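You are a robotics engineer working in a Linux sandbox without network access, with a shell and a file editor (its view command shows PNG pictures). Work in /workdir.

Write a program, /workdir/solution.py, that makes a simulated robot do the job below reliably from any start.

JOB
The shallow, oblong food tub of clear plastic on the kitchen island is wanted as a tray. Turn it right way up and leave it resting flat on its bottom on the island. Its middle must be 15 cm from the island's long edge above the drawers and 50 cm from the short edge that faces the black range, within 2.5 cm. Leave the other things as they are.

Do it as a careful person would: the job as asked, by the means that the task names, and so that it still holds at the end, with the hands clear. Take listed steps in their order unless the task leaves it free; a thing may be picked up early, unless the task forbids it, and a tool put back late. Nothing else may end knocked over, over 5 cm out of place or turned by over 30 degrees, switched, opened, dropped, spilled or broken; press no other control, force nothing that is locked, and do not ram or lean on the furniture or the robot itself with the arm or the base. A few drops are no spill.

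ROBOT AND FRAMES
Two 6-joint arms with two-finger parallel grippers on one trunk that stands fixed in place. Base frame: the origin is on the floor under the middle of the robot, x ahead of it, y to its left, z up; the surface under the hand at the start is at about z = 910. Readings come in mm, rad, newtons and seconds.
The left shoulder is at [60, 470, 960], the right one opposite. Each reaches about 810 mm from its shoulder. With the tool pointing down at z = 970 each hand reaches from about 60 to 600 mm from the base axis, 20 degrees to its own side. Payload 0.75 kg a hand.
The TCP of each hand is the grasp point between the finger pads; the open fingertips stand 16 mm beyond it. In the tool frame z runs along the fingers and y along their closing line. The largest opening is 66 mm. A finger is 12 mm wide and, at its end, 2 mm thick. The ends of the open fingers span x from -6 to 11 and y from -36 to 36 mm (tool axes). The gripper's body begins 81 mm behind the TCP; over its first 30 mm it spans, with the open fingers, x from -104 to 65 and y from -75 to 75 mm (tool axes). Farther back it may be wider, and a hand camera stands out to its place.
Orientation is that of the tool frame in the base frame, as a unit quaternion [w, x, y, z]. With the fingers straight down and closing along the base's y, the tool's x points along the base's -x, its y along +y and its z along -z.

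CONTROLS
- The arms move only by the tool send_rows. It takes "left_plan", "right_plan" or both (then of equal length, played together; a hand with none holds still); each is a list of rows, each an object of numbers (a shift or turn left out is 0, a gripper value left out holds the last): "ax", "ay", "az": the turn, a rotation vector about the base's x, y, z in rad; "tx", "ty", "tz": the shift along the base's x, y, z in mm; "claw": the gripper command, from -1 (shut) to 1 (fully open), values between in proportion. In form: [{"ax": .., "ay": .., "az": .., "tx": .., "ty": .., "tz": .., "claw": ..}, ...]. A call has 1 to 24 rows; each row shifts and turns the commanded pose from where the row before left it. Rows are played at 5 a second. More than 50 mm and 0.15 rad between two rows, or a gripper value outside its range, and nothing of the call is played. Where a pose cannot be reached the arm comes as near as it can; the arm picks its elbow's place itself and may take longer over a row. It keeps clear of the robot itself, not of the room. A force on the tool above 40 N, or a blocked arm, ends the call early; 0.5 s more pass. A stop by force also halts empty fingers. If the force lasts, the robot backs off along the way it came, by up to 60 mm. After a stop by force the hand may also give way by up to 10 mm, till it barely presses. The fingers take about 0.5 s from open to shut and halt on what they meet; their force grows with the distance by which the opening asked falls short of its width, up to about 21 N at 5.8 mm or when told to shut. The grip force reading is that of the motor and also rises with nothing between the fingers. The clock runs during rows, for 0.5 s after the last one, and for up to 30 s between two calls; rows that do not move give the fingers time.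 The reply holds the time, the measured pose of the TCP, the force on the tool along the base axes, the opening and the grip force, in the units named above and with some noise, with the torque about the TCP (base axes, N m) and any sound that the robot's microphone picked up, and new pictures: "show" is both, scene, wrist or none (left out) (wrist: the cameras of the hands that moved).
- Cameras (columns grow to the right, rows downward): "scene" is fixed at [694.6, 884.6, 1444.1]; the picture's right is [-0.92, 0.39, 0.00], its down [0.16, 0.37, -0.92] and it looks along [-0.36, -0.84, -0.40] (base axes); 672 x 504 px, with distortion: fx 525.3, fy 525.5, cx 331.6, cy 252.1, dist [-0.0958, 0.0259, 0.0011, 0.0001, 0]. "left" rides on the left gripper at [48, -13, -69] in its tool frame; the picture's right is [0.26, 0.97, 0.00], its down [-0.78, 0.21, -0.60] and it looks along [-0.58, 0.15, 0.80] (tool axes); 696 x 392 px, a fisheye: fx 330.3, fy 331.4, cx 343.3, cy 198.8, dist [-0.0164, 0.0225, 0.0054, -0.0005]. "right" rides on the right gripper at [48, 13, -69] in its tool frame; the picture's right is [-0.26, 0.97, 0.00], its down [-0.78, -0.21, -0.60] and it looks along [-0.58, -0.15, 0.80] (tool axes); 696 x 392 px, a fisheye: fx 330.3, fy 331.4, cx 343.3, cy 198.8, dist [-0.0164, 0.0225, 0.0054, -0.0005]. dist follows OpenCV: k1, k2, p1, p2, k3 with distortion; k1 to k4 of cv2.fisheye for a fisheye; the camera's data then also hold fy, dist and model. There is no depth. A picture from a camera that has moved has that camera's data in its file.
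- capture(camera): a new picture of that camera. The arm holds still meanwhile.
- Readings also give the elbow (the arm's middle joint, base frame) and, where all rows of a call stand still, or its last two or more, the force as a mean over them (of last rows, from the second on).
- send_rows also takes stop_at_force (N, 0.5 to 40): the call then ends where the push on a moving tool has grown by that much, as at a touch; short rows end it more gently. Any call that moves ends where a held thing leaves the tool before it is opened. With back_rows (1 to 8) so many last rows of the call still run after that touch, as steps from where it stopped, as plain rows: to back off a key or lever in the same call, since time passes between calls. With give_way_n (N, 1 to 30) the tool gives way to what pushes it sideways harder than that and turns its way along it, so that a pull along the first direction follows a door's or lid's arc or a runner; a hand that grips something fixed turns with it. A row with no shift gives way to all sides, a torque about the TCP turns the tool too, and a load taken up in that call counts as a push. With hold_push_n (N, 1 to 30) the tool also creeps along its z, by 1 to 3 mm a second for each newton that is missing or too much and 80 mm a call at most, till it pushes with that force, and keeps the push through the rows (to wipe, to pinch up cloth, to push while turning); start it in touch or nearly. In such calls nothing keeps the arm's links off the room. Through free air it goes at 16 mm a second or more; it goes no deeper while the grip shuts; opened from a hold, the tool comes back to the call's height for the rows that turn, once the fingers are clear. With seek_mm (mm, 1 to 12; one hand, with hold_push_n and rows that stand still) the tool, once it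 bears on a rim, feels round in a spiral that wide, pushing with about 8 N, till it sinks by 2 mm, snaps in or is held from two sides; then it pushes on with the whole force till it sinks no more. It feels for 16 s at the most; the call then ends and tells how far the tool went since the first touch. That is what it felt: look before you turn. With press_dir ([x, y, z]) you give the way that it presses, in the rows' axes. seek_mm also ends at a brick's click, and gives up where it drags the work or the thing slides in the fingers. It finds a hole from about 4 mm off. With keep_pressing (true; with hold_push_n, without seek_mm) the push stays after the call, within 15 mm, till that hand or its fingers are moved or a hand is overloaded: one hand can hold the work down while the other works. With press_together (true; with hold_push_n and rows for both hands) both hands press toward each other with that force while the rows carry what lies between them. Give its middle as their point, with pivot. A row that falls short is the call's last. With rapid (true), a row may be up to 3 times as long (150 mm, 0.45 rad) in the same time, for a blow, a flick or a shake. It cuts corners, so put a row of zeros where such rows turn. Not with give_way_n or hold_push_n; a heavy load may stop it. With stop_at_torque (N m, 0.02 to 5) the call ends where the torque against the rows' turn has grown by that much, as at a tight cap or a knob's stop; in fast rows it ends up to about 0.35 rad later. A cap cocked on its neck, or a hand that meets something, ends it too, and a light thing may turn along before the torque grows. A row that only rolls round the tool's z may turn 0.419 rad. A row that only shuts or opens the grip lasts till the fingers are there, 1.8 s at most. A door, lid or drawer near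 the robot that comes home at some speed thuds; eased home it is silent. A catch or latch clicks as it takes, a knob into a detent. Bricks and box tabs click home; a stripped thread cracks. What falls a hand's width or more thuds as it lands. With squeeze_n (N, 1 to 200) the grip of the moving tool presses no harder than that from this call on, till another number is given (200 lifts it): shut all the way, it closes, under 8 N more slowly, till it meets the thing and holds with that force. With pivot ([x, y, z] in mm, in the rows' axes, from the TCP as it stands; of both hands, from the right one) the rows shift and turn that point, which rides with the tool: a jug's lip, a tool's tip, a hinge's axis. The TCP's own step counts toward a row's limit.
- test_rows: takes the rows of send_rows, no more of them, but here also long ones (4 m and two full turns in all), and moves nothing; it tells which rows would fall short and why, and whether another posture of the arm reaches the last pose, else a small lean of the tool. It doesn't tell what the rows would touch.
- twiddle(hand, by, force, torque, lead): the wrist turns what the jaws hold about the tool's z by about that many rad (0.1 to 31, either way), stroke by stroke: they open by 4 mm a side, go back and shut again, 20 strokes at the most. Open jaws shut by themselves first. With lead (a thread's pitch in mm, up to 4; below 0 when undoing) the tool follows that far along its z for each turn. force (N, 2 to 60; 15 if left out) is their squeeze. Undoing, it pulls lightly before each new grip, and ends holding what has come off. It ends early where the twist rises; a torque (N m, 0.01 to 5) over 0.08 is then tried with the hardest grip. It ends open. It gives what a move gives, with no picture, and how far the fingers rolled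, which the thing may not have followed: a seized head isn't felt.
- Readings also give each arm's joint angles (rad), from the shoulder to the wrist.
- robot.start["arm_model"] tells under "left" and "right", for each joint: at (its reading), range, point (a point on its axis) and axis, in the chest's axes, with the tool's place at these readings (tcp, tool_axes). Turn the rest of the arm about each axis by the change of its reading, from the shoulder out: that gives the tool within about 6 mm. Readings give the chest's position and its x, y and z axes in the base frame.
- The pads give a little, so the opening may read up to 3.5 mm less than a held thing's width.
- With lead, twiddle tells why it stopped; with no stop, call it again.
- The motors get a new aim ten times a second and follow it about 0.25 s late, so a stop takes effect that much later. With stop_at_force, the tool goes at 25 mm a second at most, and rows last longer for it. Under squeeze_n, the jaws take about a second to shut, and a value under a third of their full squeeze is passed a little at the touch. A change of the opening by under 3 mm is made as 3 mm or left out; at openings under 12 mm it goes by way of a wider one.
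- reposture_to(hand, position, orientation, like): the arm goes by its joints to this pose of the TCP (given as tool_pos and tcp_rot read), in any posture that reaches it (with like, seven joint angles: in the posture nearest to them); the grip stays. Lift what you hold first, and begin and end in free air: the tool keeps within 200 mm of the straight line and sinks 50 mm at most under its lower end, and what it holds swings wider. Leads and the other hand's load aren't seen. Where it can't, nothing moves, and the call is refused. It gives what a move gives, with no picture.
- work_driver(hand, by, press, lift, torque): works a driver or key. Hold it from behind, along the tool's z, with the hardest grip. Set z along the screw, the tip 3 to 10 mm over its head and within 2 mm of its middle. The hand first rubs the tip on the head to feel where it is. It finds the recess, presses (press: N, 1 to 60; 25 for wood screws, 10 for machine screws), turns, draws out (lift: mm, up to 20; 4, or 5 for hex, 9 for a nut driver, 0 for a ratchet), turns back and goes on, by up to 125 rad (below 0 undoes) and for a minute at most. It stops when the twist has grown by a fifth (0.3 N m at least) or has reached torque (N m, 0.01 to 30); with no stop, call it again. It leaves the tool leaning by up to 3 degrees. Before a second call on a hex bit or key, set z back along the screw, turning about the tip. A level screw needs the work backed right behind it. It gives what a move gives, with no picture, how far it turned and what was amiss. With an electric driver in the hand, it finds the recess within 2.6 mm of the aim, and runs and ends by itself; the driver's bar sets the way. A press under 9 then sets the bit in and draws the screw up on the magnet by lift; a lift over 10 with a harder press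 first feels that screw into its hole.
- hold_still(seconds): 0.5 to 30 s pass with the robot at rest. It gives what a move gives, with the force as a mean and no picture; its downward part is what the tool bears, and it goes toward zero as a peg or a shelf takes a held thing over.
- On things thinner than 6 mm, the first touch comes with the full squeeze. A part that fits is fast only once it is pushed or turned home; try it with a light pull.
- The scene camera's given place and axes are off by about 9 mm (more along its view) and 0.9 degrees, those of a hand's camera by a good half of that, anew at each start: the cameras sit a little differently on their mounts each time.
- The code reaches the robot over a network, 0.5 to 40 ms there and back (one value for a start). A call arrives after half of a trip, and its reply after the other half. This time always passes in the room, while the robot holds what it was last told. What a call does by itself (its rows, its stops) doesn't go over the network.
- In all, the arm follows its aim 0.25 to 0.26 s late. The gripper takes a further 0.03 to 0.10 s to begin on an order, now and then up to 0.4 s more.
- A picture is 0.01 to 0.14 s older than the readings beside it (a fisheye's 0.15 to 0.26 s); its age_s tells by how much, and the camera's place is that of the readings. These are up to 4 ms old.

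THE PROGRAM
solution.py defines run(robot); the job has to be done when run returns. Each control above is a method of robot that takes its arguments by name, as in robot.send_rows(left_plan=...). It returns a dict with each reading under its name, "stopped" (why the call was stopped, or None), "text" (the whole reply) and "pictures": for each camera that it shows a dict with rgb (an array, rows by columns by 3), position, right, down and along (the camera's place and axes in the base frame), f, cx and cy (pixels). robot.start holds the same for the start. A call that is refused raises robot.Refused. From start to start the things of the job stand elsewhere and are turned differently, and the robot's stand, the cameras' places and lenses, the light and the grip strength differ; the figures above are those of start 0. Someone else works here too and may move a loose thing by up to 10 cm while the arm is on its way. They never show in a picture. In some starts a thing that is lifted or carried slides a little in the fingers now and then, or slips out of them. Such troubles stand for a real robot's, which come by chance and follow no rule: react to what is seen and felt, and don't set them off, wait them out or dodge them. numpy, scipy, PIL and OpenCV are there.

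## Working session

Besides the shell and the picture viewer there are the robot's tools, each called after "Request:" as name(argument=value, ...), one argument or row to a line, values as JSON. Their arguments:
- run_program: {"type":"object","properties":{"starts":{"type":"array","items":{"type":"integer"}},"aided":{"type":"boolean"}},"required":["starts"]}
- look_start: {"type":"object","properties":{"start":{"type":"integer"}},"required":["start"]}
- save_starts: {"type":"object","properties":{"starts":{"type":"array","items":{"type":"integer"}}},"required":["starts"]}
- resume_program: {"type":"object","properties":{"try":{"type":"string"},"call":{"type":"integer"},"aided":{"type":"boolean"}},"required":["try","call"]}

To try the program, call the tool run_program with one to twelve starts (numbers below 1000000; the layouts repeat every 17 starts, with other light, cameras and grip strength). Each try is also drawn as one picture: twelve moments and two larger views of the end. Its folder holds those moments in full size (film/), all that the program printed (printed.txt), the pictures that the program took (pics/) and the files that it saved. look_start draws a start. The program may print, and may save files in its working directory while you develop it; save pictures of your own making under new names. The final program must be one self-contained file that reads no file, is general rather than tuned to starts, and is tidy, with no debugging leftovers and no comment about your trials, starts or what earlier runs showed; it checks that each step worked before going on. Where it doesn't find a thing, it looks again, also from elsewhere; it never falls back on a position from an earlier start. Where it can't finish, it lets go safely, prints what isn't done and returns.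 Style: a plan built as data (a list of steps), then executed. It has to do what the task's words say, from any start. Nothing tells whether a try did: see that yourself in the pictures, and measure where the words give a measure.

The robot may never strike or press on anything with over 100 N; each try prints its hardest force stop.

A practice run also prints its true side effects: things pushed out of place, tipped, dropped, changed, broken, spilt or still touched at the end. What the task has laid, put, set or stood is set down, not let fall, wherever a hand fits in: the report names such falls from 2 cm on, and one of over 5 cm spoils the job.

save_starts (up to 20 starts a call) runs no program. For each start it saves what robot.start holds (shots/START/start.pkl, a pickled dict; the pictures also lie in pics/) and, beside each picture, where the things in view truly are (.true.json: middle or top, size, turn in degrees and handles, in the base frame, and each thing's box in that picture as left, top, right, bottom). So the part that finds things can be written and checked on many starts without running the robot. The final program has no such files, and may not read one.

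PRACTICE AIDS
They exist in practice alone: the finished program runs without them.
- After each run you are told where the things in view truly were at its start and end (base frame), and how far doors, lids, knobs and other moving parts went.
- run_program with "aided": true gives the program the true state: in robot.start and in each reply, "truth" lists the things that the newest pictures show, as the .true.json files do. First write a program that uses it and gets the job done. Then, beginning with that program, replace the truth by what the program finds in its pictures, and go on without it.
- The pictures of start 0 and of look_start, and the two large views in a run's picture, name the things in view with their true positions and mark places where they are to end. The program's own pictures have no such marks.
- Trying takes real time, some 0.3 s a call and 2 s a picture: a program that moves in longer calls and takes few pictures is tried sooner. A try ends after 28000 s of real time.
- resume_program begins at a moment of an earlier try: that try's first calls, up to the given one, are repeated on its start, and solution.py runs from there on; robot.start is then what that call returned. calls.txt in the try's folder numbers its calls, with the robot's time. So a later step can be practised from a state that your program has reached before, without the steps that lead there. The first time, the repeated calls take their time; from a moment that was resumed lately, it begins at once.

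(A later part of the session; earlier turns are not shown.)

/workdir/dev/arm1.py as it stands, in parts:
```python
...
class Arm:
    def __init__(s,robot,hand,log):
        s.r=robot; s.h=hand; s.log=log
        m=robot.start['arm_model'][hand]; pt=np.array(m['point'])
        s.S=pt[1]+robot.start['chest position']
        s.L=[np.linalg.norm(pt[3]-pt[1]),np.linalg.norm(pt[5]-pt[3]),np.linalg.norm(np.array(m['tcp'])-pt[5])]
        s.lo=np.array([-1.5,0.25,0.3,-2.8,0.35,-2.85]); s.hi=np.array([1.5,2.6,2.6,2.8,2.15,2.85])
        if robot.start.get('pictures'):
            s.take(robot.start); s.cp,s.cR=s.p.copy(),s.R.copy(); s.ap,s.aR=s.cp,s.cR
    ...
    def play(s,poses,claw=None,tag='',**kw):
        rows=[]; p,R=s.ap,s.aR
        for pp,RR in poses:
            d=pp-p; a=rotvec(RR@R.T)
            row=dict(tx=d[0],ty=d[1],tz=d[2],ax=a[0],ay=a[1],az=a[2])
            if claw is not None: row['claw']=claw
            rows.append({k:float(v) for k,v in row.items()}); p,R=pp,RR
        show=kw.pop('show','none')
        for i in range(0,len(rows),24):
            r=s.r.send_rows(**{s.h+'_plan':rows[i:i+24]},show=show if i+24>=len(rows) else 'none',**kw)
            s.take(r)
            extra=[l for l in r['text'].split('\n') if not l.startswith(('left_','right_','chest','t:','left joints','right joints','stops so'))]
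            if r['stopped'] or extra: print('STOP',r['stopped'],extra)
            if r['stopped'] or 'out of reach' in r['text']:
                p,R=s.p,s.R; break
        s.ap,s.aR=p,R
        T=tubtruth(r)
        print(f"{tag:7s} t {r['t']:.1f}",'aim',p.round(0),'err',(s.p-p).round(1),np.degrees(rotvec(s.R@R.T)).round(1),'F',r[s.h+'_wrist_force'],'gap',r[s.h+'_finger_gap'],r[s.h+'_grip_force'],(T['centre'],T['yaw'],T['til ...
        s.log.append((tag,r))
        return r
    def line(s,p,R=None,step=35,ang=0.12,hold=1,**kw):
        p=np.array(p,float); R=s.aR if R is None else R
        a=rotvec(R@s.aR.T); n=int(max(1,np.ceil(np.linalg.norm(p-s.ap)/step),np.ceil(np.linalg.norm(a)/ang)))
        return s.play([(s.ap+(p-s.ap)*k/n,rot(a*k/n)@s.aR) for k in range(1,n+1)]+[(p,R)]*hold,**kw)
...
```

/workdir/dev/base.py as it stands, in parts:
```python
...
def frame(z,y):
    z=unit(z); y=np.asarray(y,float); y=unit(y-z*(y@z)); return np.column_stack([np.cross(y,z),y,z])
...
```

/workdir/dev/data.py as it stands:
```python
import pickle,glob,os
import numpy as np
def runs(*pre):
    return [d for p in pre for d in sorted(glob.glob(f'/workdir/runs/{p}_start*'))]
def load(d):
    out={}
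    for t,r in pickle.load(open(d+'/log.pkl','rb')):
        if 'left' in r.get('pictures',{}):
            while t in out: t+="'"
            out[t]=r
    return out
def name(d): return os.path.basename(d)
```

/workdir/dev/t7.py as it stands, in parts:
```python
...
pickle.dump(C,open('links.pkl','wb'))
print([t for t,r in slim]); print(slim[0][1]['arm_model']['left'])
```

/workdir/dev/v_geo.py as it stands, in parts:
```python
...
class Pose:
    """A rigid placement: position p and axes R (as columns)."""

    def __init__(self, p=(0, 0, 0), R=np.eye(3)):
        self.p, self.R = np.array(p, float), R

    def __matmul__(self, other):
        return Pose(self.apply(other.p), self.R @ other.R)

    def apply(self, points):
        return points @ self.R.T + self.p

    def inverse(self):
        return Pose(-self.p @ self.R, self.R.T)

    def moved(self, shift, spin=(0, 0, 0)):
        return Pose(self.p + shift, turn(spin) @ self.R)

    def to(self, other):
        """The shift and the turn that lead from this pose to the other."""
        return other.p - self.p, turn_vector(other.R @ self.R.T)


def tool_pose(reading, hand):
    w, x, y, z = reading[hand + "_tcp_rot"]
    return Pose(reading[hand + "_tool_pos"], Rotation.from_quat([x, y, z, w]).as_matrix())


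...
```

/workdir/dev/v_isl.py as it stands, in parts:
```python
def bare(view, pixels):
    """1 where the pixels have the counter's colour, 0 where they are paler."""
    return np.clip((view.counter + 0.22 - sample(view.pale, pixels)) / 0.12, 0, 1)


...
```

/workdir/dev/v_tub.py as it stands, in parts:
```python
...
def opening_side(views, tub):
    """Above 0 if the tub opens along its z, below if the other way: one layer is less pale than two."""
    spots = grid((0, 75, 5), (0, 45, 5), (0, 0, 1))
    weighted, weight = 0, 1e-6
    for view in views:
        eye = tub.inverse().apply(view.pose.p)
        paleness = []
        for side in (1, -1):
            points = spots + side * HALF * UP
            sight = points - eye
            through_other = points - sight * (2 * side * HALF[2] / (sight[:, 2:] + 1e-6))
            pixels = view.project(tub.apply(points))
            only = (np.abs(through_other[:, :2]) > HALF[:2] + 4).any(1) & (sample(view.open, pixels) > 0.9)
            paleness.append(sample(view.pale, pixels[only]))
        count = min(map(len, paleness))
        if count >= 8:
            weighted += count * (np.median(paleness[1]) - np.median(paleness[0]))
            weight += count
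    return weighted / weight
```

```bash
cd /workdir/dev; cat > core.py <<'E'
"""Turn the clear food tub right way up and set it down at its place on the kitchen island.

The wrist cameras do the measuring. The speckle of the counter ties their pictures together, which
also brings out the errors of the arm's joints. The island's edges and the tub are then fitted to the
pictures by their outlines. One hand pinches a wall of the tub, turns it upright low over the counter
and sets it down. The steps are listed in PLAN; after a setback the hand lets go and the plan starts
again from what is seen then. Lengths are in mm and angles in rad.
"""
import itertools
from collections import namedtuple

import cv2
import numpy as np
from scipy.optimize import least_squares
from scipy.spatial.transform import Rotation

X, Y, UP = np.eye(3)
LEVEL = X + Y

# The island's frame lies at the corner between the edge over the drawers and the edge that faces
# the range, on the robot's left. Its x points into the top, its y toward the range.
TOP = 910.0
BEVEL = 8.0
PLACE = np.array([150.0, -500.0, 0.0])
PLACE_TOLERANCE = 13.0

# The tub's frame lies at its middle. Its x runs along it, its z out of the opening.
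HALF = np.array([85.0, 55.0, 20.0])
CORNER_RADIUS = 13.0
STANDING = np.pi / 2

ATTEMPTS = 7


class Setback(Exception):
    """A step did not work out."""


# ---------------------------------------------------------------------------------------- geometry

def length(vectors):
    return np.linalg.norm(vectors, axis=-1)


def unit(vectors):
    return vectors / np.maximum(length(vectors), 1e-9)[..., None]


def turn(vector):
    return cv2.Rodrigues(np.asarray(vector, float))[0]


def span(middle, reach, step):
    return middle + np.arange(-round(reach / step), round(reach / step) + 1) * step


def grid(*spans):
    """All combinations of the values of the spans, one to a row."""
    return np.stack(np.meshgrid(*spans, indexing="ij"), -1).reshape(-1, len(spans))


def strung(corners, count):
    """Points along a chain of straight pieces, with the direction at each."""
    share = (np.arange(count)[:, None] + 0.5) / count
    points = [a + (b - a) * share for a, b in zip(corners, corners[1:])]
    return np.concatenate(points), np.repeat(unit(np.diff(corners, axis=0)), count, axis=0)


class Pose:
    """A rigid placement: the position p and the axes R, as columns."""

    def __init__(self, p, R):
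        self.p, self.R = np.array(p, float), R

    def __matmul__(self, other):
        return Pose(self.apply(other.p), self.R @ other.R)

    def apply(self, points):
        return points @ self.R.T + self.p

    def inverse(self):
        return Pose(-self.p @ self.R, self.R.T)

    def moved(self, shift, spin=(0, 0, 0)):
        return Pose(self.p + shift, turn(spin) @ self.R)

    def to(self, other):
        """The shift and the turn that lead from this pose to the other."""
        return other.p - self.p, Rotation.from_matrix(other.R @ self.R.T).as_rotvec()


def evenly(path, pace, turn_pace=0.12):
    """Poses along a path that lie no more than a pace apart."""
    steps = [a.to(b) for a, b in zip(path, path[1:])]
    effort = np.cumsum([0] + [max(length(shift) / pace, length(spin) / turn_pace, 1e-6) for shift, spin in steps])
    poses = []
    for mark in np.interp(np.linspace(0, effort[-1], int(effort[-1]) + 2), effort, range(len(path))):
        k = min(int(mark), len(steps) - 1)
        poses.append(path[k].moved(*(part * (mark - k) for part in steps[k])))
    return poses


# ---------------------------------------------------------------------------------------- pictures

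FINGER = np.array([(24.5, 45, -38), (9.8, 34, 15), (0.5, 33, 15), (-10, 33, -46)])
FINGER_ROOT = np.array([(-30, 36, -110), (-30, 110, -110), (32, 110, -60), (30, 56, -42)])


def blur(image, sigma):
    return cv2.GaussianBlur(image, (0, 0), sigma)


def sample(image, pixels):
    """The values of an image at an array of pixels; zero outside of it."""
    flat = pixels.reshape(-1, 2).astype(np.float32)
    padded = np.resize(flat, (len(flat) // 1000 + 1, 1000, 2))
    return cv2.remap(image, padded, None, cv2.INTER_LINEAR).ravel()[:len(flat)].reshape(pixels.shape[:-1])


class Camera:
    """A wrist camera: its lens, its place on the hand and the pixels that the open fingers leave free."""

    def __init__(self, picture, tool):
        self.focal = np.array([picture["f"], picture["fy"]])
        self.centre = np.array([picture["cx"], picture["cy"]])
        self.dist = list(picture["dist"])
        axes = np.column_stack([picture["right"], picture["down"], picture["along"]])
        told = tool.inverse() @ Pose(picture["position"], Rotation.from_matrix(axes).as_matrix())
        self.mount = self._fit_mount(picture["rgb"], told)
        self.free = self._free_pixels(picture["rgb"].shape[:2])

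    def _radius(self, angle):
        return angle * np.polyval([*self.dist[3::-1], 1], angle ** 2)

    def pixels(self, local):
        """The pixels of points given in the camera's frame."""
        off = np.maximum(np.hypot(local[..., 0], local[..., 1]), 1e-9)
        angle = np.minimum(np.arctan2(off, local[..., 2]), 1.6)
        return local[..., :2] * (self._radius(angle) / off)[..., None] * self.focal + self.centre

    def _fit_mount(self, rgb, told):
        """Shift the told mount till the outline of the dark fingers fits the picture."""
        warm = np.log(np.maximum((blur(rgb.astype(np.float32), 0.9) + 12) @ np.float32([1, 0, -0.5]), 8))
        shift = np.zeros(3)
        for reach, step, width in ((14, 2, 5), (3, 0.5, 2)):
            shifts = grid(*[span(s, reach, step) for s in shift])
            score = -0.002 * (length(shifts) / 5) ** 2
            for side in (-1, 1):
                points, along = strung(FINGER * (1, side, 1), 14)
                local = (points - told.p - shifts[:, None]) @ told.R
                pixels = self.pixels(local)
                out = unit(self.pixels(local + along @ told.R) - pixels)[..., ::-1] * (-side, side) * width
                score += np.tanh((sample(warm, pixels + out) - sample(warm, pixels - out)) / 0.8).mean(1) / 2
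            shift = shifts[score.argmax()]
        return told.moved(shift)

    def _free_pixels(self, shape):
        rows, columns = np.indices(shape)
        hidden = (np.hypot(columns - self.centre[0], rows - self.centre[1]) > 1.08 * self.focal[0]).astype(np.uint8)
        for side in (-1, 1):
            outline = strung(np.vstack([FINGER, FINGER_ROOT, FINGER[:1]]) * (1, side, 1), 25)[0]
            cv2.fillPoly(hidden, [self.pixels(self.mount.inverse().apply(outline)).round().astype(np.int32)], 1)
        return 1 - cv2.dilate(hidden, np.ones((11, 11))).astype(np.float32)


class View:
    """One wrist picture, with the arm's posture as read and the camera's true pose as far as known."""

    def __init__(self, arm, rgb):
        self.arm, self.camera = arm, arm.camera
        self.posture = arm.posture(arm.read_pose())
        self.pose = arm.pose() @ self.camera.mount
        rgb = rgb.astype(np.float32)
        smooth = blur(rgb, 0.9) + 12
        self.light = np.log(blur(rgb.mean(2), 0.8) + 12)
        self.pale = np.log(smooth[..., 2] / smooth[..., :2].mean(2))
        self.counter_pale = np.percentile(self.pale[self.camera.free > 0], 35)

    def project(self, points):
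        return self.camera.pixels(self.pose.inverse().apply(points))

    def rays(self, points):
        return unit(self.pose.inverse().apply(points))

    def shows(self, pixels):
        return sample(self.camera.free, pixels)

    def bare(self, pixels):
        """1 where the pixels have the counter's colour, 0 where they are paler."""
        return np.clip((self.counter_pale + 0.22 - sample(self.pale, pixels)) / 0.12, 0, 1)


# ------------------------------------------------------------------------- tying pictures together

SPECKLE_STEP = 1.5
PATCH = 16
JOINT_SPREAD = np.array([0.008, 0.015, 0.015, 0.03, 0.03, 0.03])
VIEW_SPREAD = np.array([2, 2, 2, 0.01, 0.01, 0.01])

Link = namedtuple("Link", "first second first_rays second_rays")


def speckle_range(view):
    return 1.5 * (view.pose.p[2] - TOP)


def speckle(view, spots):
    """The counter's fine pattern at a raster of spots, and which of them the view shows well."""
    pixels = view.project(spots)
    light = sample(view.light, pixels)
    fine = blur(light, 0.7) - blur(light, 3)
    shown = (view.shows(pixels) > 0.5) & (length(spots[..., :2] - view.pose.p[:2]) < speckle_range(view))
    return fine / np.sqrt(blur(fine ** 2, 5) + 1e-5), shown.astype(np.uint8)


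def match_speckle(first, second, reach):
    """The spots of the counter that both views show, as a link; None if they are too few."""
    spots = np.dstack(np.meshgrid(*[span(m, speckle_range(second), SPECKLE_STEP) for m in second.pose.p[:2]], TOP))
    (image_a, shown_a), (image_b, shown_b) = speckle(first, spots), speckle(second, spots)
    usable = cv2.erode(shown_a & shown_b, np.ones((2 * PATCH, 2 * PATCH)))
    margin = PATCH + reach
    pairs = []
    for row, column in np.argwhere(usable[margin:-margin:PATCH, margin:-margin:PATCH]) * PATCH + margin:
        patch = image_a[row - PATCH:row + PATCH + 1, column - PATCH:column + PATCH + 1]
        window = image_b[row - margin:row + margin + 1, column - margin:column + margin + 1]
        likeness = cv2.matchTemplate(window, patch, cv2.TM_CCOEFF_NORMED)
        _, best, _, (i, j) = cv2.minMaxLoc(likeness)
        if best > 0.42 and 0 < i < 2 * reach and 0 < j < 2 * reach:
            sides = np.array([likeness[j, i - 1:i + 2], likeness[j - 1:j + 2, i]])
            peak = (i, j) + (sides[:, 0] - sides[:, 2]) / (2 * sides @ (1, -2, 1) - 1e-9)
            pairs.append([spots[row, column], spots[row, column] + [*(peak - reach) * SPECKLE_STEP, 0]])
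    if len(pairs) < 8:
        return None
    here, there = np.swapaxes(pairs, 0, 1)
    _, agree = cv2.estimateAffine2D(here[:, :2].copy(), there[:, :2].copy(), ransacReprojThreshold=1 + reach / 8)
    agree = agree.ravel() > 0
    return Link(first, second, first.rays(here[agree]), second.rays(there[agree])) if agree.sum() >= 8 else None


def link_misfit(link):
    eye, directions = link.first.pose.p, link.first_rays @ link.first.pose.R.T
    spots = eye + directions * ((TOP - eye[2]) / directions[:, 2:])
    return (link.second.rays(spots) - link.second_rays).ravel() / 0.002


class Chart:
    """The views of the island's edges and the latest other views, with the links between them."""

    def __init__(self):
        self.anchors, self.latest, self.links = [], [], []

    def add(self, view):
        partners = self.anchors + self.latest[-1:]
        known = any(view.arm in (link.first.arm, link.second.arm) for link in self.links)
        self.latest = self.latest[-4:] + [view]
        kept = [link for link in self.links if {link.first, link.second} <= {*self.anchors, *self.latest}]
        for reach in (16,) if known else (40, 6):
            self.links = kept + list(filter(None, (match_speckle(other, view, reach) for other in partners)))
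            self._adjust()

    def anchor_latest(self):
        self.anchors.append(self.latest.pop())

    def _adjust(self):
        """Find the joint errors, and a little play for each view, under which all links agree."""
        views = self.anchors + self.latest
        arms = list(dict.fromkeys(view.arm for view in views))
        spread = np.array([JOINT_SPREAD] * len(arms) + [VIEW_SPREAD] * len(views))

        def apply(values):
            blocks = values.reshape(-1, 6) * spread
            for arm, errors in zip(arms, blocks):
                arm.errors = errors
            for view, play in zip(views, blocks[len(arms):]):
                tool = view.arm.pose_at(view.posture + view.arm.errors)
                view.pose = tool.moved(play[:3], play[3:]) @ view.camera.mount
            return np.concatenate([values, *map(link_misfit, self.links)])

        apply(least_squares(apply, np.zeros(spread.size), loss="soft_l1", ftol=1e-5, max_nfev=40).x)


# -------------------------------------------------------------------------------------- the island

def rim_support(views, points, inward, width):
    """How much like the rim of the counter each row of points looks, up to 1."""
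    support, seen = 0, 0
    for view in views:
        outer, inner, deep = (view.project(points + inward * d) for d in (-width, width, width + 14))
        shown = view.shows(outer) * view.shows(deep)
        step = np.tanh((sample(view.pale, outer) - sample(view.pale, inner)) / 0.2)
        support = support + (shown * step * view.bare(deep)).sum(-1)
        seen = seen + shown.sum(-1)
    return support / (seen + 10)


def fit_island(views, island, yaw_reach, yaw_step, reach, step):
    """The island's frame near a given one, and the support of the weaker of its two edges.

    The colour changes where the pale bevel of the long edge begins, which is inside of the edge.
    """
    corner, offsets = island.apply(BEVEL * X), span(0, reach, step)[:, None]
    width = max(3, 1.75 * step)
    fits = []
    for yaw in span(0, yaw_reach, yaw_step):
        axes = turn(UP * yaw) @ island.R
        x, y, _ = axes.T
        long = rim_support(views, corner + offsets[:, None] * x - np.linspace(30, 750, 60)[:, None] * y, x, width)
        short = rim_support(views, corner + offsets[:, None] * y + np.linspace(20, 420, 40)[:, None] * x, -y, width)
        found = corner + (offsets[long.argmax()] - BEVEL) * x + offsets[short.argmax()] * y
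        fits.append(([long.max(), short.max()], Pose(found, axes)))
    supports, island = max(fits, key=lambda fit: sum(fit[0]))
    return island, min(supports)


def search_island(views):
    rough, _ = fit_island(views, Pose((300, 450, TOP), np.eye(3)), 0.3, 0.015, 200, 4)
    return refine_island(views, rough)


def refine_island(views, island):
    return fit_island(views, island, 0.016, 0.002, 10, 0.5)


# ----------------------------------------------------------------------------------------- the tub

class Tub(namedtuple("Tub", "place yaw tilt support", defaults=[0.0])):
    """How the tub rests: a tilt of 0 is flat on its bottom, STANDING is on a long side."""

    @property
    def pose(self):
        axes = turn(UP * self.yaw) @ turn(-X * self.tilt)
        return Pose([*self.place[:2], TOP + np.abs(axes[2]) @ HALF], axes)


def tub_edges():
    """Points on the tub's edges: place, direction, the normals of both faces, and the length stood for."""
    angles = np.radians(np.arange(15, 360, 30))
    radial = np.column_stack([np.cos(angles), np.sin(angles), 0 * angles])
    ring = np.sign(radial) * (HALF - CORNER_RADIUS) + radial * CORNER_RADIUS * 1.03
    pieces = np.roll(ring, -1, 0) - ring
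    normals = np.cross(unit(pieces), UP)
    edges = []
    for k, (start, piece) in enumerate(zip(ring, pieces)):
        count = int(np.ceil(length(piece) / 16))
        for share, side in itertools.product((np.arange(count) + 0.5) / count, (-UP, UP)):
            edges.append((start + piece * share + side * HALF, unit(piece), normals[k], side, length(piece) / count))
        edges += [(start + side * HALF / 2, UP, normals[k - 1], normals[k], HALF[2]) for side in (-UP, UP)]
    return [np.array(column, np.float32) for column in zip(*edges)]


TUB_EDGES = tub_edges()


def outline_support(views, axes, centres, width):
    """How well the views show a pale tub with these axes at each of the centres, up to 1."""
    points, along, first, second = (part @ axes.T.astype(np.float32) for part in TUB_EDGES[:4])
    support, seen, whole = np.zeros((3, len(centres)))
    for view in views:
        sight = (centres - view.pose.p).astype(np.float32)[:, None] + points
        k, edge = np.nonzero((sight * first).sum(-1) * (sight * second).sum(-1) < 0)
        sight = sight[k, edge]
        out = np.cross(along[edge], sight)
        extent = TUB_EDGES[4][edge] * length(out) / length(sight) ** 2
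        out = unit(out) * np.sign((out * (first + second)[edge]).sum(-1, keepdims=True))
        out *= np.maximum(width, 1.5 * length(sight) / view.camera.focal[0])[:, None]
        outer, inner = (view.camera.pixels((sight + side * out) @ view.pose.R) for side in (1, -1))
        shown = view.shows(outer) * view.shows(inner)
        step = np.tanh((sample(view.pale, inner) - sample(view.pale, outer)) / 0.25) - 0.3 * view.bare(inner)
        for total, values in ((support, shown * step), (seen, shown), (whole, 1)):
            total += np.bincount(k, extent * values, len(centres))
    return support / np.maximum(0.8 * seen + 0.2 * whole, 1e-6)


def rank_tubs(views, places, yaws, tilt, width):
    """For each place the best fitting tub, the best of all first. Leaning is less likely than resting."""
    poses = [Tub((0, 0), yaw, tilt).pose for yaw in yaws]
    support = np.array([outline_support(views, pose.R, places + pose.p, width) for pose in poses])
    support -= 0.04 * (0 < tilt < STANDING)
    return [Tub(places[k], yaws[support[:, k].argmax()], tilt, support[:, k].max())
            for k in np.argsort(-support.max(0))]


def places_around(middle, reach, step):
    return grid(span(middle[0], reach, step), span(middle[1], reach, step), [0.0])


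def refine_tub(views, tub):
    for step in (4, 1.5, 0.5):
        yaws = span(tub.yaw, step / 27, step / 81)
        tub = rank_tubs(views, places_around(tub.place, 3 * step, step), yaws, tub.tilt, max(step, 1.5))[0]
    return tub


def search_tub(views, middle, reach, tilts, yaws=None):
    """The ways of resting near the middle that fit the views best, the best of all first."""
    places = places_around(middle, reach, 10)
    rough = []
    for tilt in tilts:
        pixels = [view.project(places + Tub((0, 0), 0, tilt).pose.p) for view in views]
        likely = np.all([view.bare(p) * view.shows(p) < 0.5 for view, p in zip(views, pixels)], 0)
        likely &= np.any([sample(np.ones_like(view.pale), p) > 0 for view, p in zip(views, pixels)], 0)
        if likely.any():
            around = np.arange(32 if 0 < tilt < STANDING else 16) * np.pi / 16
            ranked = rank_tubs(views, places[likely], around if yaws is None else yaws, tilt, 9)
            rough += apart(ranked, 3)
    rough.sort(key=lambda tub: -tub.support)
    return sorted((refine_tub(views, tub) for tub in rough[:8]), key=lambda tub: -tub.support)


def apart(tubs, count):
    """The first few of the tubs that lie at different places."""
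    chosen = []
    for tub in tubs:
        if len(chosen) < count and all(length(tub.place - other.place) > 50 for other in chosen):
            chosen.append(tub)
    return chosen


def opening_evidence(views, pose):
    """Above 0 if the tub opens along its z, below if the other way: one layer is less pale than two."""
    spots = grid(span(0, HALF[0] - 10, 5), span(0, HALF[1] - 10, 5), [0.0])
    weighted, weight = 0, 1e-6
    for view in views:
        eye = pose.inverse().apply(view.pose.p)
        paleness = []
        for side in (UP, -UP):
            face = spots + side * HALF
            other_face = face - (face - eye) * 2 * face[:, 2:] / (face[:, 2:] - eye[2] + 1e-6)
            pixels = view.project(pose.apply(face))
            alone = (np.abs(other_face[:, :2]) > HALF[:2] + 4).any(1) & (view.shows(pixels) > 0.9)
            paleness.append(sample(view.pale, pixels[alone]))
        count = min(map(len, paleness))
        if count >= 8:
            weighted += count * (np.median(paleness[1]) - np.median(paleness[0]))
            weight += count
    return weighted / weight


def facing_its_opening(views, tub):
    """A standing tub has the same outline both ways; in doubt it opens toward the robot."""
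    toward_robot = tub.pose.R[:, 2] @ unit(-tub.place)
    if tub.tilt == STANDING and opening_evidence(views, tub.pose) + 0.08 * toward_robot < 0:
        return tub._replace(yaw=tub.yaw + np.pi)
    return tub


# ---------------------------------------------------------------------------------------- the arms

# A posture is: swing of the arm, rise of the upper arm, bend of the elbow, roll, pitch and spin.
LOWEST_POSTURE = np.array([-1.5, 0.25, 0.35, -2.8, 0.35, -2.85])
HIGHEST_POSTURE = np.array([1.5, 2.6, 2.6, 2.8, 2.1, 2.85])
STRETCHED_TOOL = turn(Y * np.pi / 2)
HAND_HULL = np.vstack([grid([-6, 11], [-36, 36], [16]), grid([-25, 25], [-75, 75], [-81, -115]),
                       grid([-104, 65], [-25, 25], [-88]), grid([65], [-25, 25], [-69]),
                       grid([-118], [-25, 25], [-125]), grid([-35, 35], [-40, 40], [-200])])
TRAVEL_HEIGHT = 170
VANTAGES = [(170, 330), (210, 300), (250, 280), (300, 270), (360, 270), (430, 270)]
SHUT, AJAR, OPEN = -1.0, -0.2, 1.0


def hand_height(pose):
    return pose.apply(HAND_HULL)[:, 2].min() - TOP


class Arm:
    """One arm. Poses given to it and taken from it are true ones: its joint errors are allowed for."""

    def __init__(self, robot, hand):
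        self.robot, self.hand, self.reading = robot, hand, robot.start
        model = robot.start["arm_model"][hand]
        chain = np.array([*np.array(model["point"])[[1, 3, 5]], model["tcp"]])
        self.shoulder = chain[0] + robot.start["chest position"]
        self.bones = length(np.diff(chain, axis=0))
        self.errors = np.zeros(6)
        self.home = self.command = self.read_pose()
        self.camera = Camera(robot.start["pictures"][hand], self.home)

    def pose_at(self, posture):
        upper = turn(UP * posture[0]) @ turn(-Y * posture[1])
        fore = upper @ turn(Y * posture[2])
        hand = fore @ turn(X * posture[3]) @ turn(Y * posture[4]) @ turn(X * posture[5])
        return Pose(self.shoulder + self.bones @ [upper[:, 0], fore[:, 0], hand[:, 0]], hand @ STRETCHED_TOOL)

    def posture(self, pose):
        """The posture for a pose, with the elbow up; a stretched one if the pose is too far."""
        upper, fore, hand = self.bones
        wrist = pose.p - hand * pose.R[:, 2] - self.shoulder
        bend = np.arccos(np.clip((wrist @ wrist - upper ** 2 - fore ** 2) / (2 * upper * fore), -1, 1))
        swing = np.arctan2(wrist[1], wrist[0])
        rise = np.arcsin(unit(wrist)[2]) + np.arctan2(fore * np.sin(bend), upper + fore * np.cos(bend))
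        rest = (turn(UP * swing) @ turn(Y * (bend - rise))).T @ pose.R @ STRETCHED_TOOL.T
        return np.array([swing, rise, bend, np.arctan2(rest[1, 0], -rest[2, 0]),
                         np.arccos(np.clip(rest[0, 0], -1, 1)), np.arctan2(rest[0, 1], rest[0, 2])])

    def ease(self, poses):
        """The least bend of the elbow over the poses; 0 if one is out of reach or too near the counter."""
        postures = np.array([self.posture(pose) for pose in poses])
        allowed = ((postures >= LOWEST_POSTURE) & (postures <= HIGHEST_POSTURE)).all()
        unbroken = (np.abs(np.diff(postures, axis=0)) < 2).all()
        return postures[:, 2].min() if allowed and unbroken and min(map(hand_height, poses)) > 6 else 0

    def read_pose(self):
        w, x, y, z = self.reading[self.hand + "_tcp_rot"]
        return Pose(self.reading[self.hand + "_tool_pos"], Rotation.from_quat([x, y, z, w]).as_matrix())

    def pose(self):
        return self.pose_at(self.posture(self.read_pose()) + self.errors)

    def aim(self):
        return self.pose_at(self.posture(self.command) + self.errors)

    def gap(self):
        return self.reading[self.hand + "_finger_gap"]

    def grip_force(self):
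        return self.reading[self.hand + "_grip_force"]

    def send(self, rows, **options):
        self.reading = self.robot.send_rows(**{self.hand + "_plan": rows}, **options)
        if self.reading["stopped"] or "out of reach" in self.reading["text"]:
            self.command = self.read_pose()
            raise Setback(self.reading["stopped"] or "a pose was out of reach")

    def claw(self, value):
        self.send([{"claw": value}] * 3)

    def follow(self, path, pace, **options):
        """Move through the poses, by a pace for each row at most, and come to rest."""
        commands = evenly([self.command] + [self.pose_at(self.posture(pose) - self.errors) for pose in path], pace)
        commands += commands[-1:] * 2
        for first in range(0, len(commands) - 1, 24):
            part = commands[first:first + 25]
            self.send([dict(zip(("tx", "ty", "tz", "ax", "ay", "az"), np.concatenate(a.to(b)).tolist()))
                       for a, b in zip(part, part[1:])], **options)
            self.command = part[-1]
        shift, spin = self.read_pose().to(self.command)
        if length(shift) > 60 or length(spin) > 0.3:
            self.command = self.read_pose()
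            raise Setback("the hand did not get where it was sent")

    def travel(self, goal):
        """Go to a pose joint by joint, arching over the things on the counter."""
        start, end = self.posture(self.aim()), self.posture(goal)
        needed = min(hand_height(self.aim()), hand_height(goal), TRAVEL_HEIGHT) - 1
        for arch in np.arange(0, 0.6, 0.05):
            path = [self.pose_at(start + (end - start) * share + arch * np.sin(np.pi * share) * np.eye(6)[1])
                    for share in np.linspace(0, 1, 31)]
            if min(map(hand_height, path)) >= needed:
                return self.follow(path, 40)
        raise Setback("there is no clear way for the hand")

    def rise(self):
        """Lift the hand to the height of travel, drawing it in a little."""
        missing = TRAVEL_HEIGHT - hand_height(self.aim())
        if missing > 10:
            inward = unit((self.shoulder - self.aim().p) * LEVEL)
            self.follow([self.aim().moved(missing * (UP + 0.4 * inward))], 25)

    def vantage(self, spot, swing):
        """A pose from which the camera sees the spot between the fingers, or None."""
        ahead = turn(UP * swing) @ unit((spot - self.shoulder) * LEVEL)
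        for (back, height), down in itertools.product(VANTAGES, (X, ahead)):
            eye = spot * LEVEL - back * ahead + (TOP + height) * UP
            along = unit(spot - eye)
            right = unit(np.cross(down, along))
            pose = Pose(eye, np.column_stack([right, np.cross(along, right), along])) @ self.camera.mount.inverse()
            if self.ease([pose]) > 0.5:
                return pose
        return None

    def look(self):
        self.reading = self.robot.capture(camera=self.hand)
        return View(self, self.reading["pictures"][self.hand]["rgb"])


# ---------------------------------------------------------------------------------- choosing a grip

GRIP_DEPTH = 15
CARRY_HEIGHT = 38

# Out of the opening, up, and toward the tub's middle, from where the hand grips.
HOVER, NEAR, READY = (105, 150, 70), (70, 70, 0), (48, 12, 0)

# The grip is the hand's pose in the tub's frame; swing is how far the tub turns about the vertical.
Move = namedtuple("Move", "arm grip swing")


def grips():
    """All ways to pinch the middle of a wall through the opening, with the fingers leaning along it."""
    for normal, lean, side in itertools.product((X, -X, Y, -Y), np.radians(span(0, 45, 15)), (1, -1)):
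        along = np.cross(UP, normal)
        y, z = side * normal, along * np.sin(lean) - UP * np.cos(lean)
        point = normal * (HALF - 1) + UP * (HALF[2] - GRIP_DEPTH) - along * 7 * np.sin(lean)
        yield Pose(point, np.column_stack([np.cross(y, z), y, z]))


def stand_off(tub, grip, distances):
    out, up, inward = distances
    hand, opening = tub.pose @ grip, tub.pose.R[:, 2]
    to_middle = tub.pose.R @ unit(-grip.p * LEVEL)
    return hand.moved(out * opening + up * (1 - opening[2] / 2) * UP + inward * to_middle)


def carry_path(tub, grip, swing, goal):
    """The tub's poses from just off its rest to just over the goal, with the wrist on a straight line."""
    wrist = grip.apply(-200 * UP)
    first = tub.pose.moved(50 * tub.pose.R[:, 2] * LEVEL).apply(wrist)
    last = Tub(goal, tub.yaw + swing, 0).pose.apply(wrist)
    path = []
    for share in np.linspace(0, 1, 21):
        pose = Tub((0, 0), tub.yaw + swing * share, tub.tilt * max(0, 1 - 1.3 * share)).pose
        path.append(pose.moved((first + (last - first) * share - pose.apply(wrist)) * LEVEL + CARRY_HEIGHT * UP))
    return path


def keeps_in_front(path, tub, island):
    """Whether the carried tub stays out of the part of the island behind its rest, where other things stand."""
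    def depth(pose):
        local = island.inverse() @ pose
        return local.p[0] + np.abs(local.R[0]) @ HALF

    return max(map(depth, path)) <= max(depth(tub.pose), PLACE[0] + length(HALF)) + 8


def choose_move(arms, tub, island):
    """The easiest move whose looks, grip, carry and set-down all lie within reach; the first arm is preferred."""
    goal = island.apply(PLACE)
    rated = []
    for arm, grip in itertools.product(arms, grips()):
        hand = tub.pose @ grip
        steepness = -(hand @ arm.camera.mount).R[2, 2]
        ease = arm.ease([stand_off(tub, grip, distances) for distances in (HOVER, NEAR, READY)] + [hand])
        if steepness < 0.88 or not ease:
            continue
        for swing in np.radians(span(0, 150, 10)):
            ease_there = arm.ease([Tub(goal, tub.yaw + swing, 0).pose @ grip])
            if ease_there:
                rating = min(ease, 0.8) + min(ease_there, 1.0) + 2 * steepness - 0.1 * abs(swing) + (arm is arms[0])
                rated.append((rating, Move(arm, grip, swing)))
    for _, move in sorted(rated, key=lambda pair: -pair[0]):
        path = carry_path(tub, move.grip, move.swing, goal)
        if keeps_in_front(path, tub, island) and move.arm.ease([pose @ move.grip for pose in path]):
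            return move
    raise Setback("no hand can take the tub as it lies")


# ----------------------------------------------------------------------------------------- the job

EDGE_SPOTS = [(430, 30), (440, 230), (370, 360), (350, 120), (480, 420)]
TUB_SPOTS = grid([300, 130], [-300, -500, -120, -680], [0.0])
EDGE_SEEN, TUB_HINTED, TUB_SEEN = 0.25, 0.35, 0.55


class Job:
    """What is known of the island and the tub, and the steps that act on it."""

    def __init__(self, robot):
        self.arms = [Arm(robot, hand) for hand in ("left", "right")]
        self.chart = Chart()
        self.island = None
        self.tub = None
        self.tub_seen = False
        self.move = None
        self.engaged = False

    @property
    def arm(self):
        return self.arms[0]

    def use(self, arm):
        if arm is not self.arm:
            self.park()
            self.arms.reverse()

    def park(self):
        self.arm.travel(self.arm.home)

    def look(self):
        view = self.arm.look()
        self.chart.add(view)
        if self.island:
            self.island, _ = refine_island(self.chart.anchors, self.island)
        return view

    def look_at(self, spot, swing=0.0):
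        for arm in self.arms:
            pose = arm.vantage(spot, swing)
            if pose:
                self.use(arm)
                arm.travel(pose)
                return self.look()
        return None

    def miss(self):
        return length((self.tub.place - self.island.apply(PLACE)) * LEVEL)

    def find_island(self):
        if self.island:
            return
        self.chart = Chart()
        for spot in EDGE_SPOTS:
            if self.look_at(np.array([*spot, TOP])):
                self.chart.anchor_latest()
            if sum(len(link.first_rays) for link in self.chart.links) >= 30:
                island, support = search_island(self.chart.anchors)
                if support > EDGE_SEEN:
                    self.island = island
                    return
        raise Setback("the edges are not to be seen")

    def find_tub(self):
        """Look where the tub should be, then all over, till two views from different sides agree on it."""
        if self.tub_seen:
            return
        expected = [self.tub.pose.p] if self.tub else []
        for spot in expected + list(self.island.apply(TUB_SPOTS)):
            view = self.look_at(spot, -0.35)
            hints = search_tub([view], spot, 220, np.linspace(0, STANDING, 3)) if view else []
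            if any(hint.support > TUB_HINTED and self.confirm(hint, view) for hint in apart(hints, 2)):
                return
        raise Setback("the tub is not to be seen")

    def confirm(self, hint, view):
        views = [view]
        for swing in (0.35, -0.15):
            views = list(filter(None, [views[-1], self.look_at(hint.pose.p, swing)]))
            tubs = search_tub(views, hint.place, 60, np.linspace(0, STANDING, 7))
            if len(views) == 2 and tubs and tubs[0].support > TUB_SEEN:
                self.tub, self.tub_seen = facing_its_opening(views, tubs[0]), True
                break
        return self.tub_seen

    def choose_grip(self):
        self.tub_seen = False
        self.move = choose_move(self.arms, self.tub, self.island)
        self.use(self.move.arm)

    def hover(self):
        self.arm.travel(stand_off(self.tub, self.move.grip, HOVER))
        self.follow_tub()

    def approach(self, distances):
        self.arm.follow([stand_off(self.tub, self.move.grip, distances)], 25)
        self.follow_tub()

    def follow_tub(self):
        """Measure the tub anew, and check that it has not been moved."""
        before = self.tub
        tubs = search_tub([self.look()], before.place, 120, [before.tilt], span(before.yaw, 0.6, 0.15))
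        if not tubs or tubs[0].support < TUB_SEEN:
            raise Setback("the tub is no longer where it was")
        self.tub = tubs[0]
        if length(self.tub.place - before.place) > 15 or abs(self.tub.yaw - before.yaw) > 0.15:
            raise Setback("the tub has been moved")

    def straddle(self):
        goal, opening = self.tub.pose @ self.move.grip, self.tub.pose.R[:, 2]
        self.engaged = True
        self.arm.follow([goal], 10)
        if (self.arm.pose().p - goal.p) @ opening > 8:
            self.arm.follow([goal.moved(-6 * opening)], 4)
        if (self.arm.pose().p - goal.p) @ opening > 12:
            raise Setback("the fingers do not get in")

    def pinch(self):
        """Shut the fingers. That draws the wall between them; along the wall the tub stays put."""
        self.arm.claw(SHUT)
        self.check_hold()
        grip = self.move.grip
        off = self.tub.pose.inverse().apply(self.arm.pose().p) - grip.p
        self.move = self.move._replace(grip=grip.moved(off - (off @ grip.R[:, 1]) * grip.R[:, 1]))

    def check_hold(self):
        if self.arm.grip_force() < 6:
            self.arm.claw(SHUT)
        if not 0.8 < self.arm.gap() < 8:
            raise Setback("the wall is not between the fingers")

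    def carry(self, part, pace):
        path = carry_path(self.tub, self.move.grip, self.move.swing, self.island.apply(PLACE))
        self.arm.follow([pose @ self.move.grip for pose in path[part]], pace)
        self.check_hold()

    def held_height(self, hand):
        pose = hand @ self.move.grip.inverse()
        return pose.p[2] - np.abs(pose.R[2]) @ HALF - TOP

    def set_down(self):
        aim = self.arm.aim()
        self.arm.follow([aim.moved(-(self.held_height(aim) + 4) * UP)], 5, stop_at_force=25)
        if self.held_height(self.arm.pose()) > 18:
            raise Setback("the tub does not get down to the counter")

    def let_go(self):
        """Open the fingers, draw them out of the opening and lift the hand clear."""
        if self.engaged:
            pose = self.arm.pose() @ self.move.grip.inverse()
            self.tub = self.tub._replace(place=pose.p * LEVEL)
            self.arm.claw(AJAR)
            self.arm.follow([self.arm.aim().moved(60 * pose.R[:, 2] + 15 * UP)], 15)
            self.engaged = False
        self.arm.rise()
        if self.arm.gap() < 60:
            self.arm.claw(OPEN)

    def check_place(self):
        if self.tub.tilt:
            raise Setback("the tub does not lie flat")
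        if self.miss() > PLACE_TOLERANCE:
            raise Setback(f"the tub lies {self.miss():.0f} mm off its place")

    def put_down_what_is_held(self):
        if self.engaged and 0.8 < self.arm.gap() < 60 and self.arm.grip_force() > 6:
            self.set_down()


Step = namedtuple("Step", "name action arguments", defaults=[()])

PLAN = [
    Step("find the island's edges", Job.find_island),
    Step("find the tub", Job.find_tub),
    Step("choose a grip", Job.choose_grip),
    Step("hover over the tub", Job.hover),
    Step("come near the tub", Job.approach, (NEAR,)),
    Step("line up with its wall", Job.approach, (READY,)),
    Step("straddle the wall", Job.straddle),
    Step("pinch the wall", Job.pinch),
    Step("lift the tub", Job.carry, (slice(0, 1), 12)),
    Step("turn it right way up and carry it", Job.carry, (slice(1, None), 16)),
    Step("set it down", Job.set_down),
    Step("let go", Job.let_go),
    Step("look at the tub", Job.find_tub),
    Step("check its place", Job.check_place),
]

RECOVERY = [
    Step("put down what is held", Job.put_down_what_is_held),
    Step("let go", Job.let_go),
]

ENDING = [Step("take the hand away", Job.park)]


def execute(steps, job, robot):
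    """Carry out the steps up to the first that fails, and tell what went wrong, if anything."""
    for step in steps:
        try:
            step.action(job, *step.arguments)
        except (Setback, robot.Refused) as setback:
            trouble = f"{step.name}: {str(setback).splitlines()[0]}"
            print("Setback at", trouble)
            return trouble
    return None


def run(robot):
    job = Job(robot)
    for _ in range(ATTEMPTS):
        trouble = execute(PLAN, job, robot)
        if not trouble:
            print(f"Done: the tub rests flat on its bottom, {job.miss():.0f} mm from its place.")
            break
        for step in RECOVERY:
            execute([step], job, robot)
    else:
        print(f"Not done: the tub is not known to rest on its bottom at its place ({trouble}).")
    execute(ENDING, job, robot)
E
cat > harness.py <<'E'


# ===== development harness (not part of the final program) =====
import sys as _sys, time as _time, pickle as _pickle, traceback as _tb
_run = run
def _wrap(cls, name, after):
    f = getattr(cls, name)
    def g(*a, **k):
        t = _time.process_time(); out = f(*a, **k); after(out, _time.process_time() - t, *a, **k); return out
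    setattr(cls, name, g)
_me = _sys.modules.get(__name__)
def _fmt(t): return f"({t.place[0]:.0f},{t.place[1]:.0f}) yaw {np.degrees(t.yaw):.0f} tilt {np.degrees(t.tilt):.0f} s {t.support:.2f}"
_search_tub, _search_island, _choose = search_tub, search_island, choose_move
def search_tub(views, middle, reach, tilts, yaws=None):
    t = _time.process_time(); out = _search_tub(views, middle, reach, tilts, yaws)
    ev = f"open {opening_evidence(views, out[0].pose):.2f}" if out and len(views) == 2 else ""
    print(f"   search n={len(views)} r={reach} {_time.process_time()-t:.1f}s:", " | ".join(map(_fmt, out[:3])), ev); return out
def search_island(views):
    out = _search_island(views); print("   island", out[0].p.round(1), f"yaw {np.degrees(np.arctan2(out[0].R[1,0], out[0].R[0,0])):.1f} s {out[1]:.2f}"); return out
def choose_move(arms, tub, island):
    m = _choose(arms, tub, island); h = tub.pose @ m.grip
    print("   move", m.arm.hand, m.grip.p.round(), "z", h.R[:, 2].round(2), f"swing {np.degrees(m.swing):.0f}", m.arm.posture(h).round(2), "corner", island.p.round(1)); return m
def _added(out, dt, chart, view):
    r = np.concatenate([link_misfit(l) for l in chart.links]) if chart.links else np.zeros(1)
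    print(f"   view {dt:.1f}s links", [len(l.first_rays) for l in chart.links if l.second is view], f"rms {np.sqrt((r**2).mean()):.2f}", np.degrees(view.arm.errors).round(1), f"pale {view.counter_pale:.2f}")
_wrap(Chart, "add", _added)
class _Proxy:
    def __init__(s, robot): s.r = robot; s.start = robot.start; s.Refused = robot.Refused; s.log = [("start", dict(robot.start))]; s.step = ""
    def send_rows(s, **k):
        r = s.r.send_rows(**k); s.log.append((s.step, dict(r))); return r
    def capture(s, **k):
        r = s.r.capture(**k); s.log.append((s.step, dict(r))); return r
HOOKS = {}
def _traced(step, proxy):
    def action(job, *a):
        proxy.step = step.name
        if ("before", step.name) in HOOKS: HOOKS.pop(("before", step.name))(job)
        try: step.action(job, *a)
        finally:
            arm = job.arm; r = arm.reading; sh, sp = arm.command.to(arm.read_pose())
            T = [t for t in r.get("truth", []) if "tub" in t["name"]]
            print(f"{step.name[:22]:22s} t {r['t']:.1f}", arm.hand, arm.pose().p.round(), "lag", sh.round(), r[arm.hand + "_wrist_force"], "gap", arm.gap(), arm.grip_force(), (T[0]["centre"], T[0]["yaw"], T[0]["tilt"]) if T else "")
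    return step._replace(action=action)
def run(robot):
    proxy = _Proxy(robot); old = _sys.stdout; _sys.stdout = open("out.txt", "w"); np.set_printoptions(suppress=True, linewidth=200)
    saved = [list(L) for L in (PLAN, RECOVERY, ENDING)]
    for L in (PLAN, RECOVERY, ENDING): L[:] = [_traced(s, proxy) for s in L]
    try:
        if "scenario" in globals(): scenario(proxy)
        _run(proxy)
    except Exception: _tb.print_exc(file=_sys.stdout)
    finally:
        for L, s in zip((PLAN, RECOVERY, ENDING), saved): L[:] = s
        _sys.stdout.close(); _sys.stdout = old; _pickle.dump(proxy.log, open("log.pkl", "wb"))
        print("".join(l[:150] + ("\n" if len(l) > 150 else "") for l in open("out.txt") if l.startswith(("Setback", "Done", "Not done", "Trace"))), end="")
E
cat > t11.py <<'E'
from core import *
import pickle,time
from data import *
np.set_printoptions(suppress=True,linewidth=200,precision=2)
O=pickle.load(open('poses.pkl','rb'))
class R: pass
D=[]
for d in runs('005','006','007'):
    L=load(d); r=R(); r.start=L['start']; t=time.time(); a=Arm(r,'left'); b=Arm(r,'right')
    D.append(a.camera.mount.p-O[name(d)]['mount'][0])
    print(name(d),a.camera.mount.p,D[-1],b.camera.mount.p,round(time.time()-t,1))
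print(np.mean(D,0),np.std(D,0))
E
python3 t11.py
```

```text
005_start0 [ 46.39 -16.69 -63.42] [-0.07 -0.51 -0.51] [ 53.64   7.84 -70.89] 0.2
005_start13 [ 54.82 -13.1  -78.01] [ 0.71 -0.29 -0.71] [ 49.63  10.37 -67.93] 0.2
005_start7 [ 54.08  -6.87 -70.55] [-0.05 -0.08  0.18] [ 52.29  13.75 -72.4 ] 0.1
006_start1 [ 45.66 -10.2  -69.01] [-0.11 -0.05  0.01] [ 47.19  12.73 -69.09] 0.1
006_start10 [ 52.89 -13.34 -72.69] [-0.23 -0.07  0.07] [ 45.77  11.03 -74.79] 0.1
006_start11 [ 50.54  -7.11 -61.82] [-0.45  0.26  0.01] [ 49.86  15.65 -74.44] 0.1
006_start12 [ 49.13 -13.84 -80.79] [-0.19 -0.46 -0.01] [ 49.64  14.45 -71.34] 0.1
006_start14 [ 43.42 -15.9  -67.21] [-0.19 -0.43 -0.53] [ 49.55  10.25 -61.09] 0.1
006_start2 [ 46.4   -8.62 -73.12] [0.06 0.09 0.15] [ 54.68   8.33 -82.69] 0.1
006_start3 [ 49.13 -11.63 -70.7 ] [ 0.12  0.06 -0.12] [ 50.27  12.93 -78.99] 0.1
006_start4 [ 47.84 -10.66 -72.04] [ 0.05  0.43 -0.13] [ 47.53  13.65 -64.28] 0.1
006_start5 [ 45.79  -9.04 -68.59] [-0.07 -0.39 -0.03] [ 54.45  16.84 -70.89] 0.1
006_start6 [ 46.82 -11.8  -73.12] [ 0.11 -0.35 -0.14] [ 47.16  12.26 -69.85] 0.2
006_start8 [ 50.2  -12.39 -70.32] [0.08 0.26 0.2 ] [ 52.47  16.97 -80.14] 0.1
006_start9 [ 48.34 -12.6  -67.61] [-0.38 -0.09  0.32] [ 48.58   8.56 -68.43] 0.2
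007_start101 [ 52.89 -13.84 -74.79] [-0.03  0.13  0.85] [ 48.    12.8  -67.51] 0.2
007_start1010 [ 53.18 -15.07 -72.75] [-0.16 -0.26 -0.51] [ 48.99  13.45 -78.  ] 0.1
007_start15 [ 50.09  -9.26 -67.34] [ 0.25 -0.04 -0.78] [ 47.57  15.65 -70.84] 0.1
007_start16 [ 55.85 -13.24 -74.18] [-0.03 -0.37 -0.03] [ 43.6   13.2  -66.01] 0.1
007_start202 [ 43.09  -4.66 -58.24] [ 0.41  0.46 -0.15] [ 43.57  11.75 -62.84] 0.1
007_start303 [ 44.42 -10.7  -63.01] [-0.05  0.01  0.1 ] [ 51.61  12.65 -74.08] 0.1
007_start404 [ 45.12 -20.1  -68.72] [-0.13 -0.21 -0.1 ] [ 44.14  11.47 -67.64] 0.1
007_start505 [ 46.03 -10.93 -62.5 ] [ 0.27  0.12 -0.3 ] [ 54.    12.75 -73.24] 0.1
007_start606 [ 52.38  -5.3  -68.32] [-0.3   0.17 -0.04] [ 50.66  15.25 -67.03] 0.1
007_start707 [ 45.29 -13.23 -67.19] [ 0.06 -0.42 -0.03] [ 49.1    8.94 -74.09] 0.1
007_start808 [ 50.15  -8.8  -73.41] [-0.06  0.31  0.19] [ 56.18  15.46 -80.23] 0.1
007_start909 [ 48.25 -15.2  -81.21] [-0.03 -0.38 -0.  ] [ 55.57  11.07 -73.44] 0.1
[-0.02 -0.08 -0.08] [0.23 0.28 0.33]
```

```bash
cd /workdir/dev; cat > t12.py <<'E'
from core import *
import pickle,time
np.set_printoptions(suppress=True,linewidth=200,precision=2)
class R: pass
r=R(); r.start=pickle.load(open('../shots/0/start.pkl','rb')); arms=[Arm(r,'left'),Arm(r,'right')]; a=arms[0]
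for s in EDGE_SPOTS:
    p=a.vantage(np.array([*s,TOP]),0); print(s,(p@a.camera.mount).p.round() if p else None,a.posture(p) if p else '')
rng=np.random.default_rng(0)
for cx,cy in ((260,470),(310,420),(260,420),(310,520),(260,520),(310,470)):
    isl=Pose((cx,cy,TOP),np.eye(3)); tub=Tub(np.array([cx+357,cy-270,0.]),np.radians(89),STANDING)
    t=time.time(); m=choose_move(arms,tub,isl); h=tub.pose@m.grip
    print((cx,cy),m.arm.hand,m.grip.p,h.R[:,2],h.R[:,0],np.degrees(m.swing),m.arm.posture(h),m.arm.posture(Tub(isl.apply(PLACE),tub.yaw+m.swing,0).pose@m.grip),round(time.time()-t,2))
    print('   vantages',[[ (''.join(b.hand[0] for b in arms if b.vantage(s,w))) for w in(-.35,.35)] for s in [tub.pose.p,isl.apply(PLACE)+20*UP,*isl.apply(TUB_SPOTS)]])
    for label,gen in (('moved',lambda:Tub(tub.place+100*np.sqrt(rng.random())*turn(UP*rng.uniform(1.4,4.9))[:,0],tub.yaw+rng.uniform(-.5,.5),STANDING)),
                      ('lean',lambda:Tub(tub.place+[rng.uniform(-40,0),rng.uniform(-30,30),0],tub.yaw+rng.uniform(-.3,.3),rng.choice(np.linspace(0,STANDING,7)[1:-1]))),
                      ('flat on way',lambda:(lambda k:Tub((tub.place-20*X)*(1-k)+k*isl.apply(PLACE)*LEVEL+rng.normal(0,20,3)*LEVEL,tub.yaw+k*1.7+rng.normal(0,.3),0))(rng.random())),
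                      ('stand on way',lambda:(lambda k:Tub((tub.place-50*X)*(1-k)+k*isl.apply(PLACE)*LEVEL+rng.normal(0,20,3)*LEVEL,tub.yaw+k*1.7+rng.normal(0,.2),STANDING))(rng.random()*.4)),
                      ('flat goal',lambda:Tub(isl.apply(PLACE)*LEVEL+rng.uniform(-70,70,3)*LEVEL,rng.uniform(0,3.14),0))):
        out=[]
        for _ in range(25):
            T=gen()
            try: out.append(choose_move(arms,T,isl).arm.hand[0])
            except Setback: out.append('-'); print('      fail',label,(T.place-[cx,cy,0]).round(),round(np.degrees(T.yaw)),round(np.degrees(T.tilt))) if out.count('-')<4 else 0
        print('  ',label,''.join(out))
E
time python3 t12.py
```

```text
(430, 30) [ 321.  160. 1240.] [-0.64  0.98  0.54 -0.55  2.01 -0.56]
(440, 230) [ 296.  321. 1240.] [-0.34  1.4   1.08 -0.36  2.01 -0.19]
(370, 360) [ 210.  417. 1240.] [-0.12  1.76  1.41 -0.22  2.08  0.06]
(350, 120) [ 242.  251. 1240.] [-0.57  1.46  1.19 -0.52  1.9  -0.4 ]
(480, 420) [ 311.  440. 1240.] [-0.06  1.44  1.09 -0.08  2.08  0.18]Traceback (most recent call last):
  File "/workdir/dev/t12.py", line 11, in <module>
    t=time.time(); m=choose_move(arms,tub,isl); h=tub.pose@m.grip
                     ~~~~~~~~~~~^^^^^^^^^^^^^^
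  File "/workdir/dev/core.py", line 644, in choose_move
    raise Setback("no hand can take the tub as it lies")
core.Setback: no hand can take the tub as it lies

real	0m0.692s
user	0m0.802s
sys	0m0.091s
```

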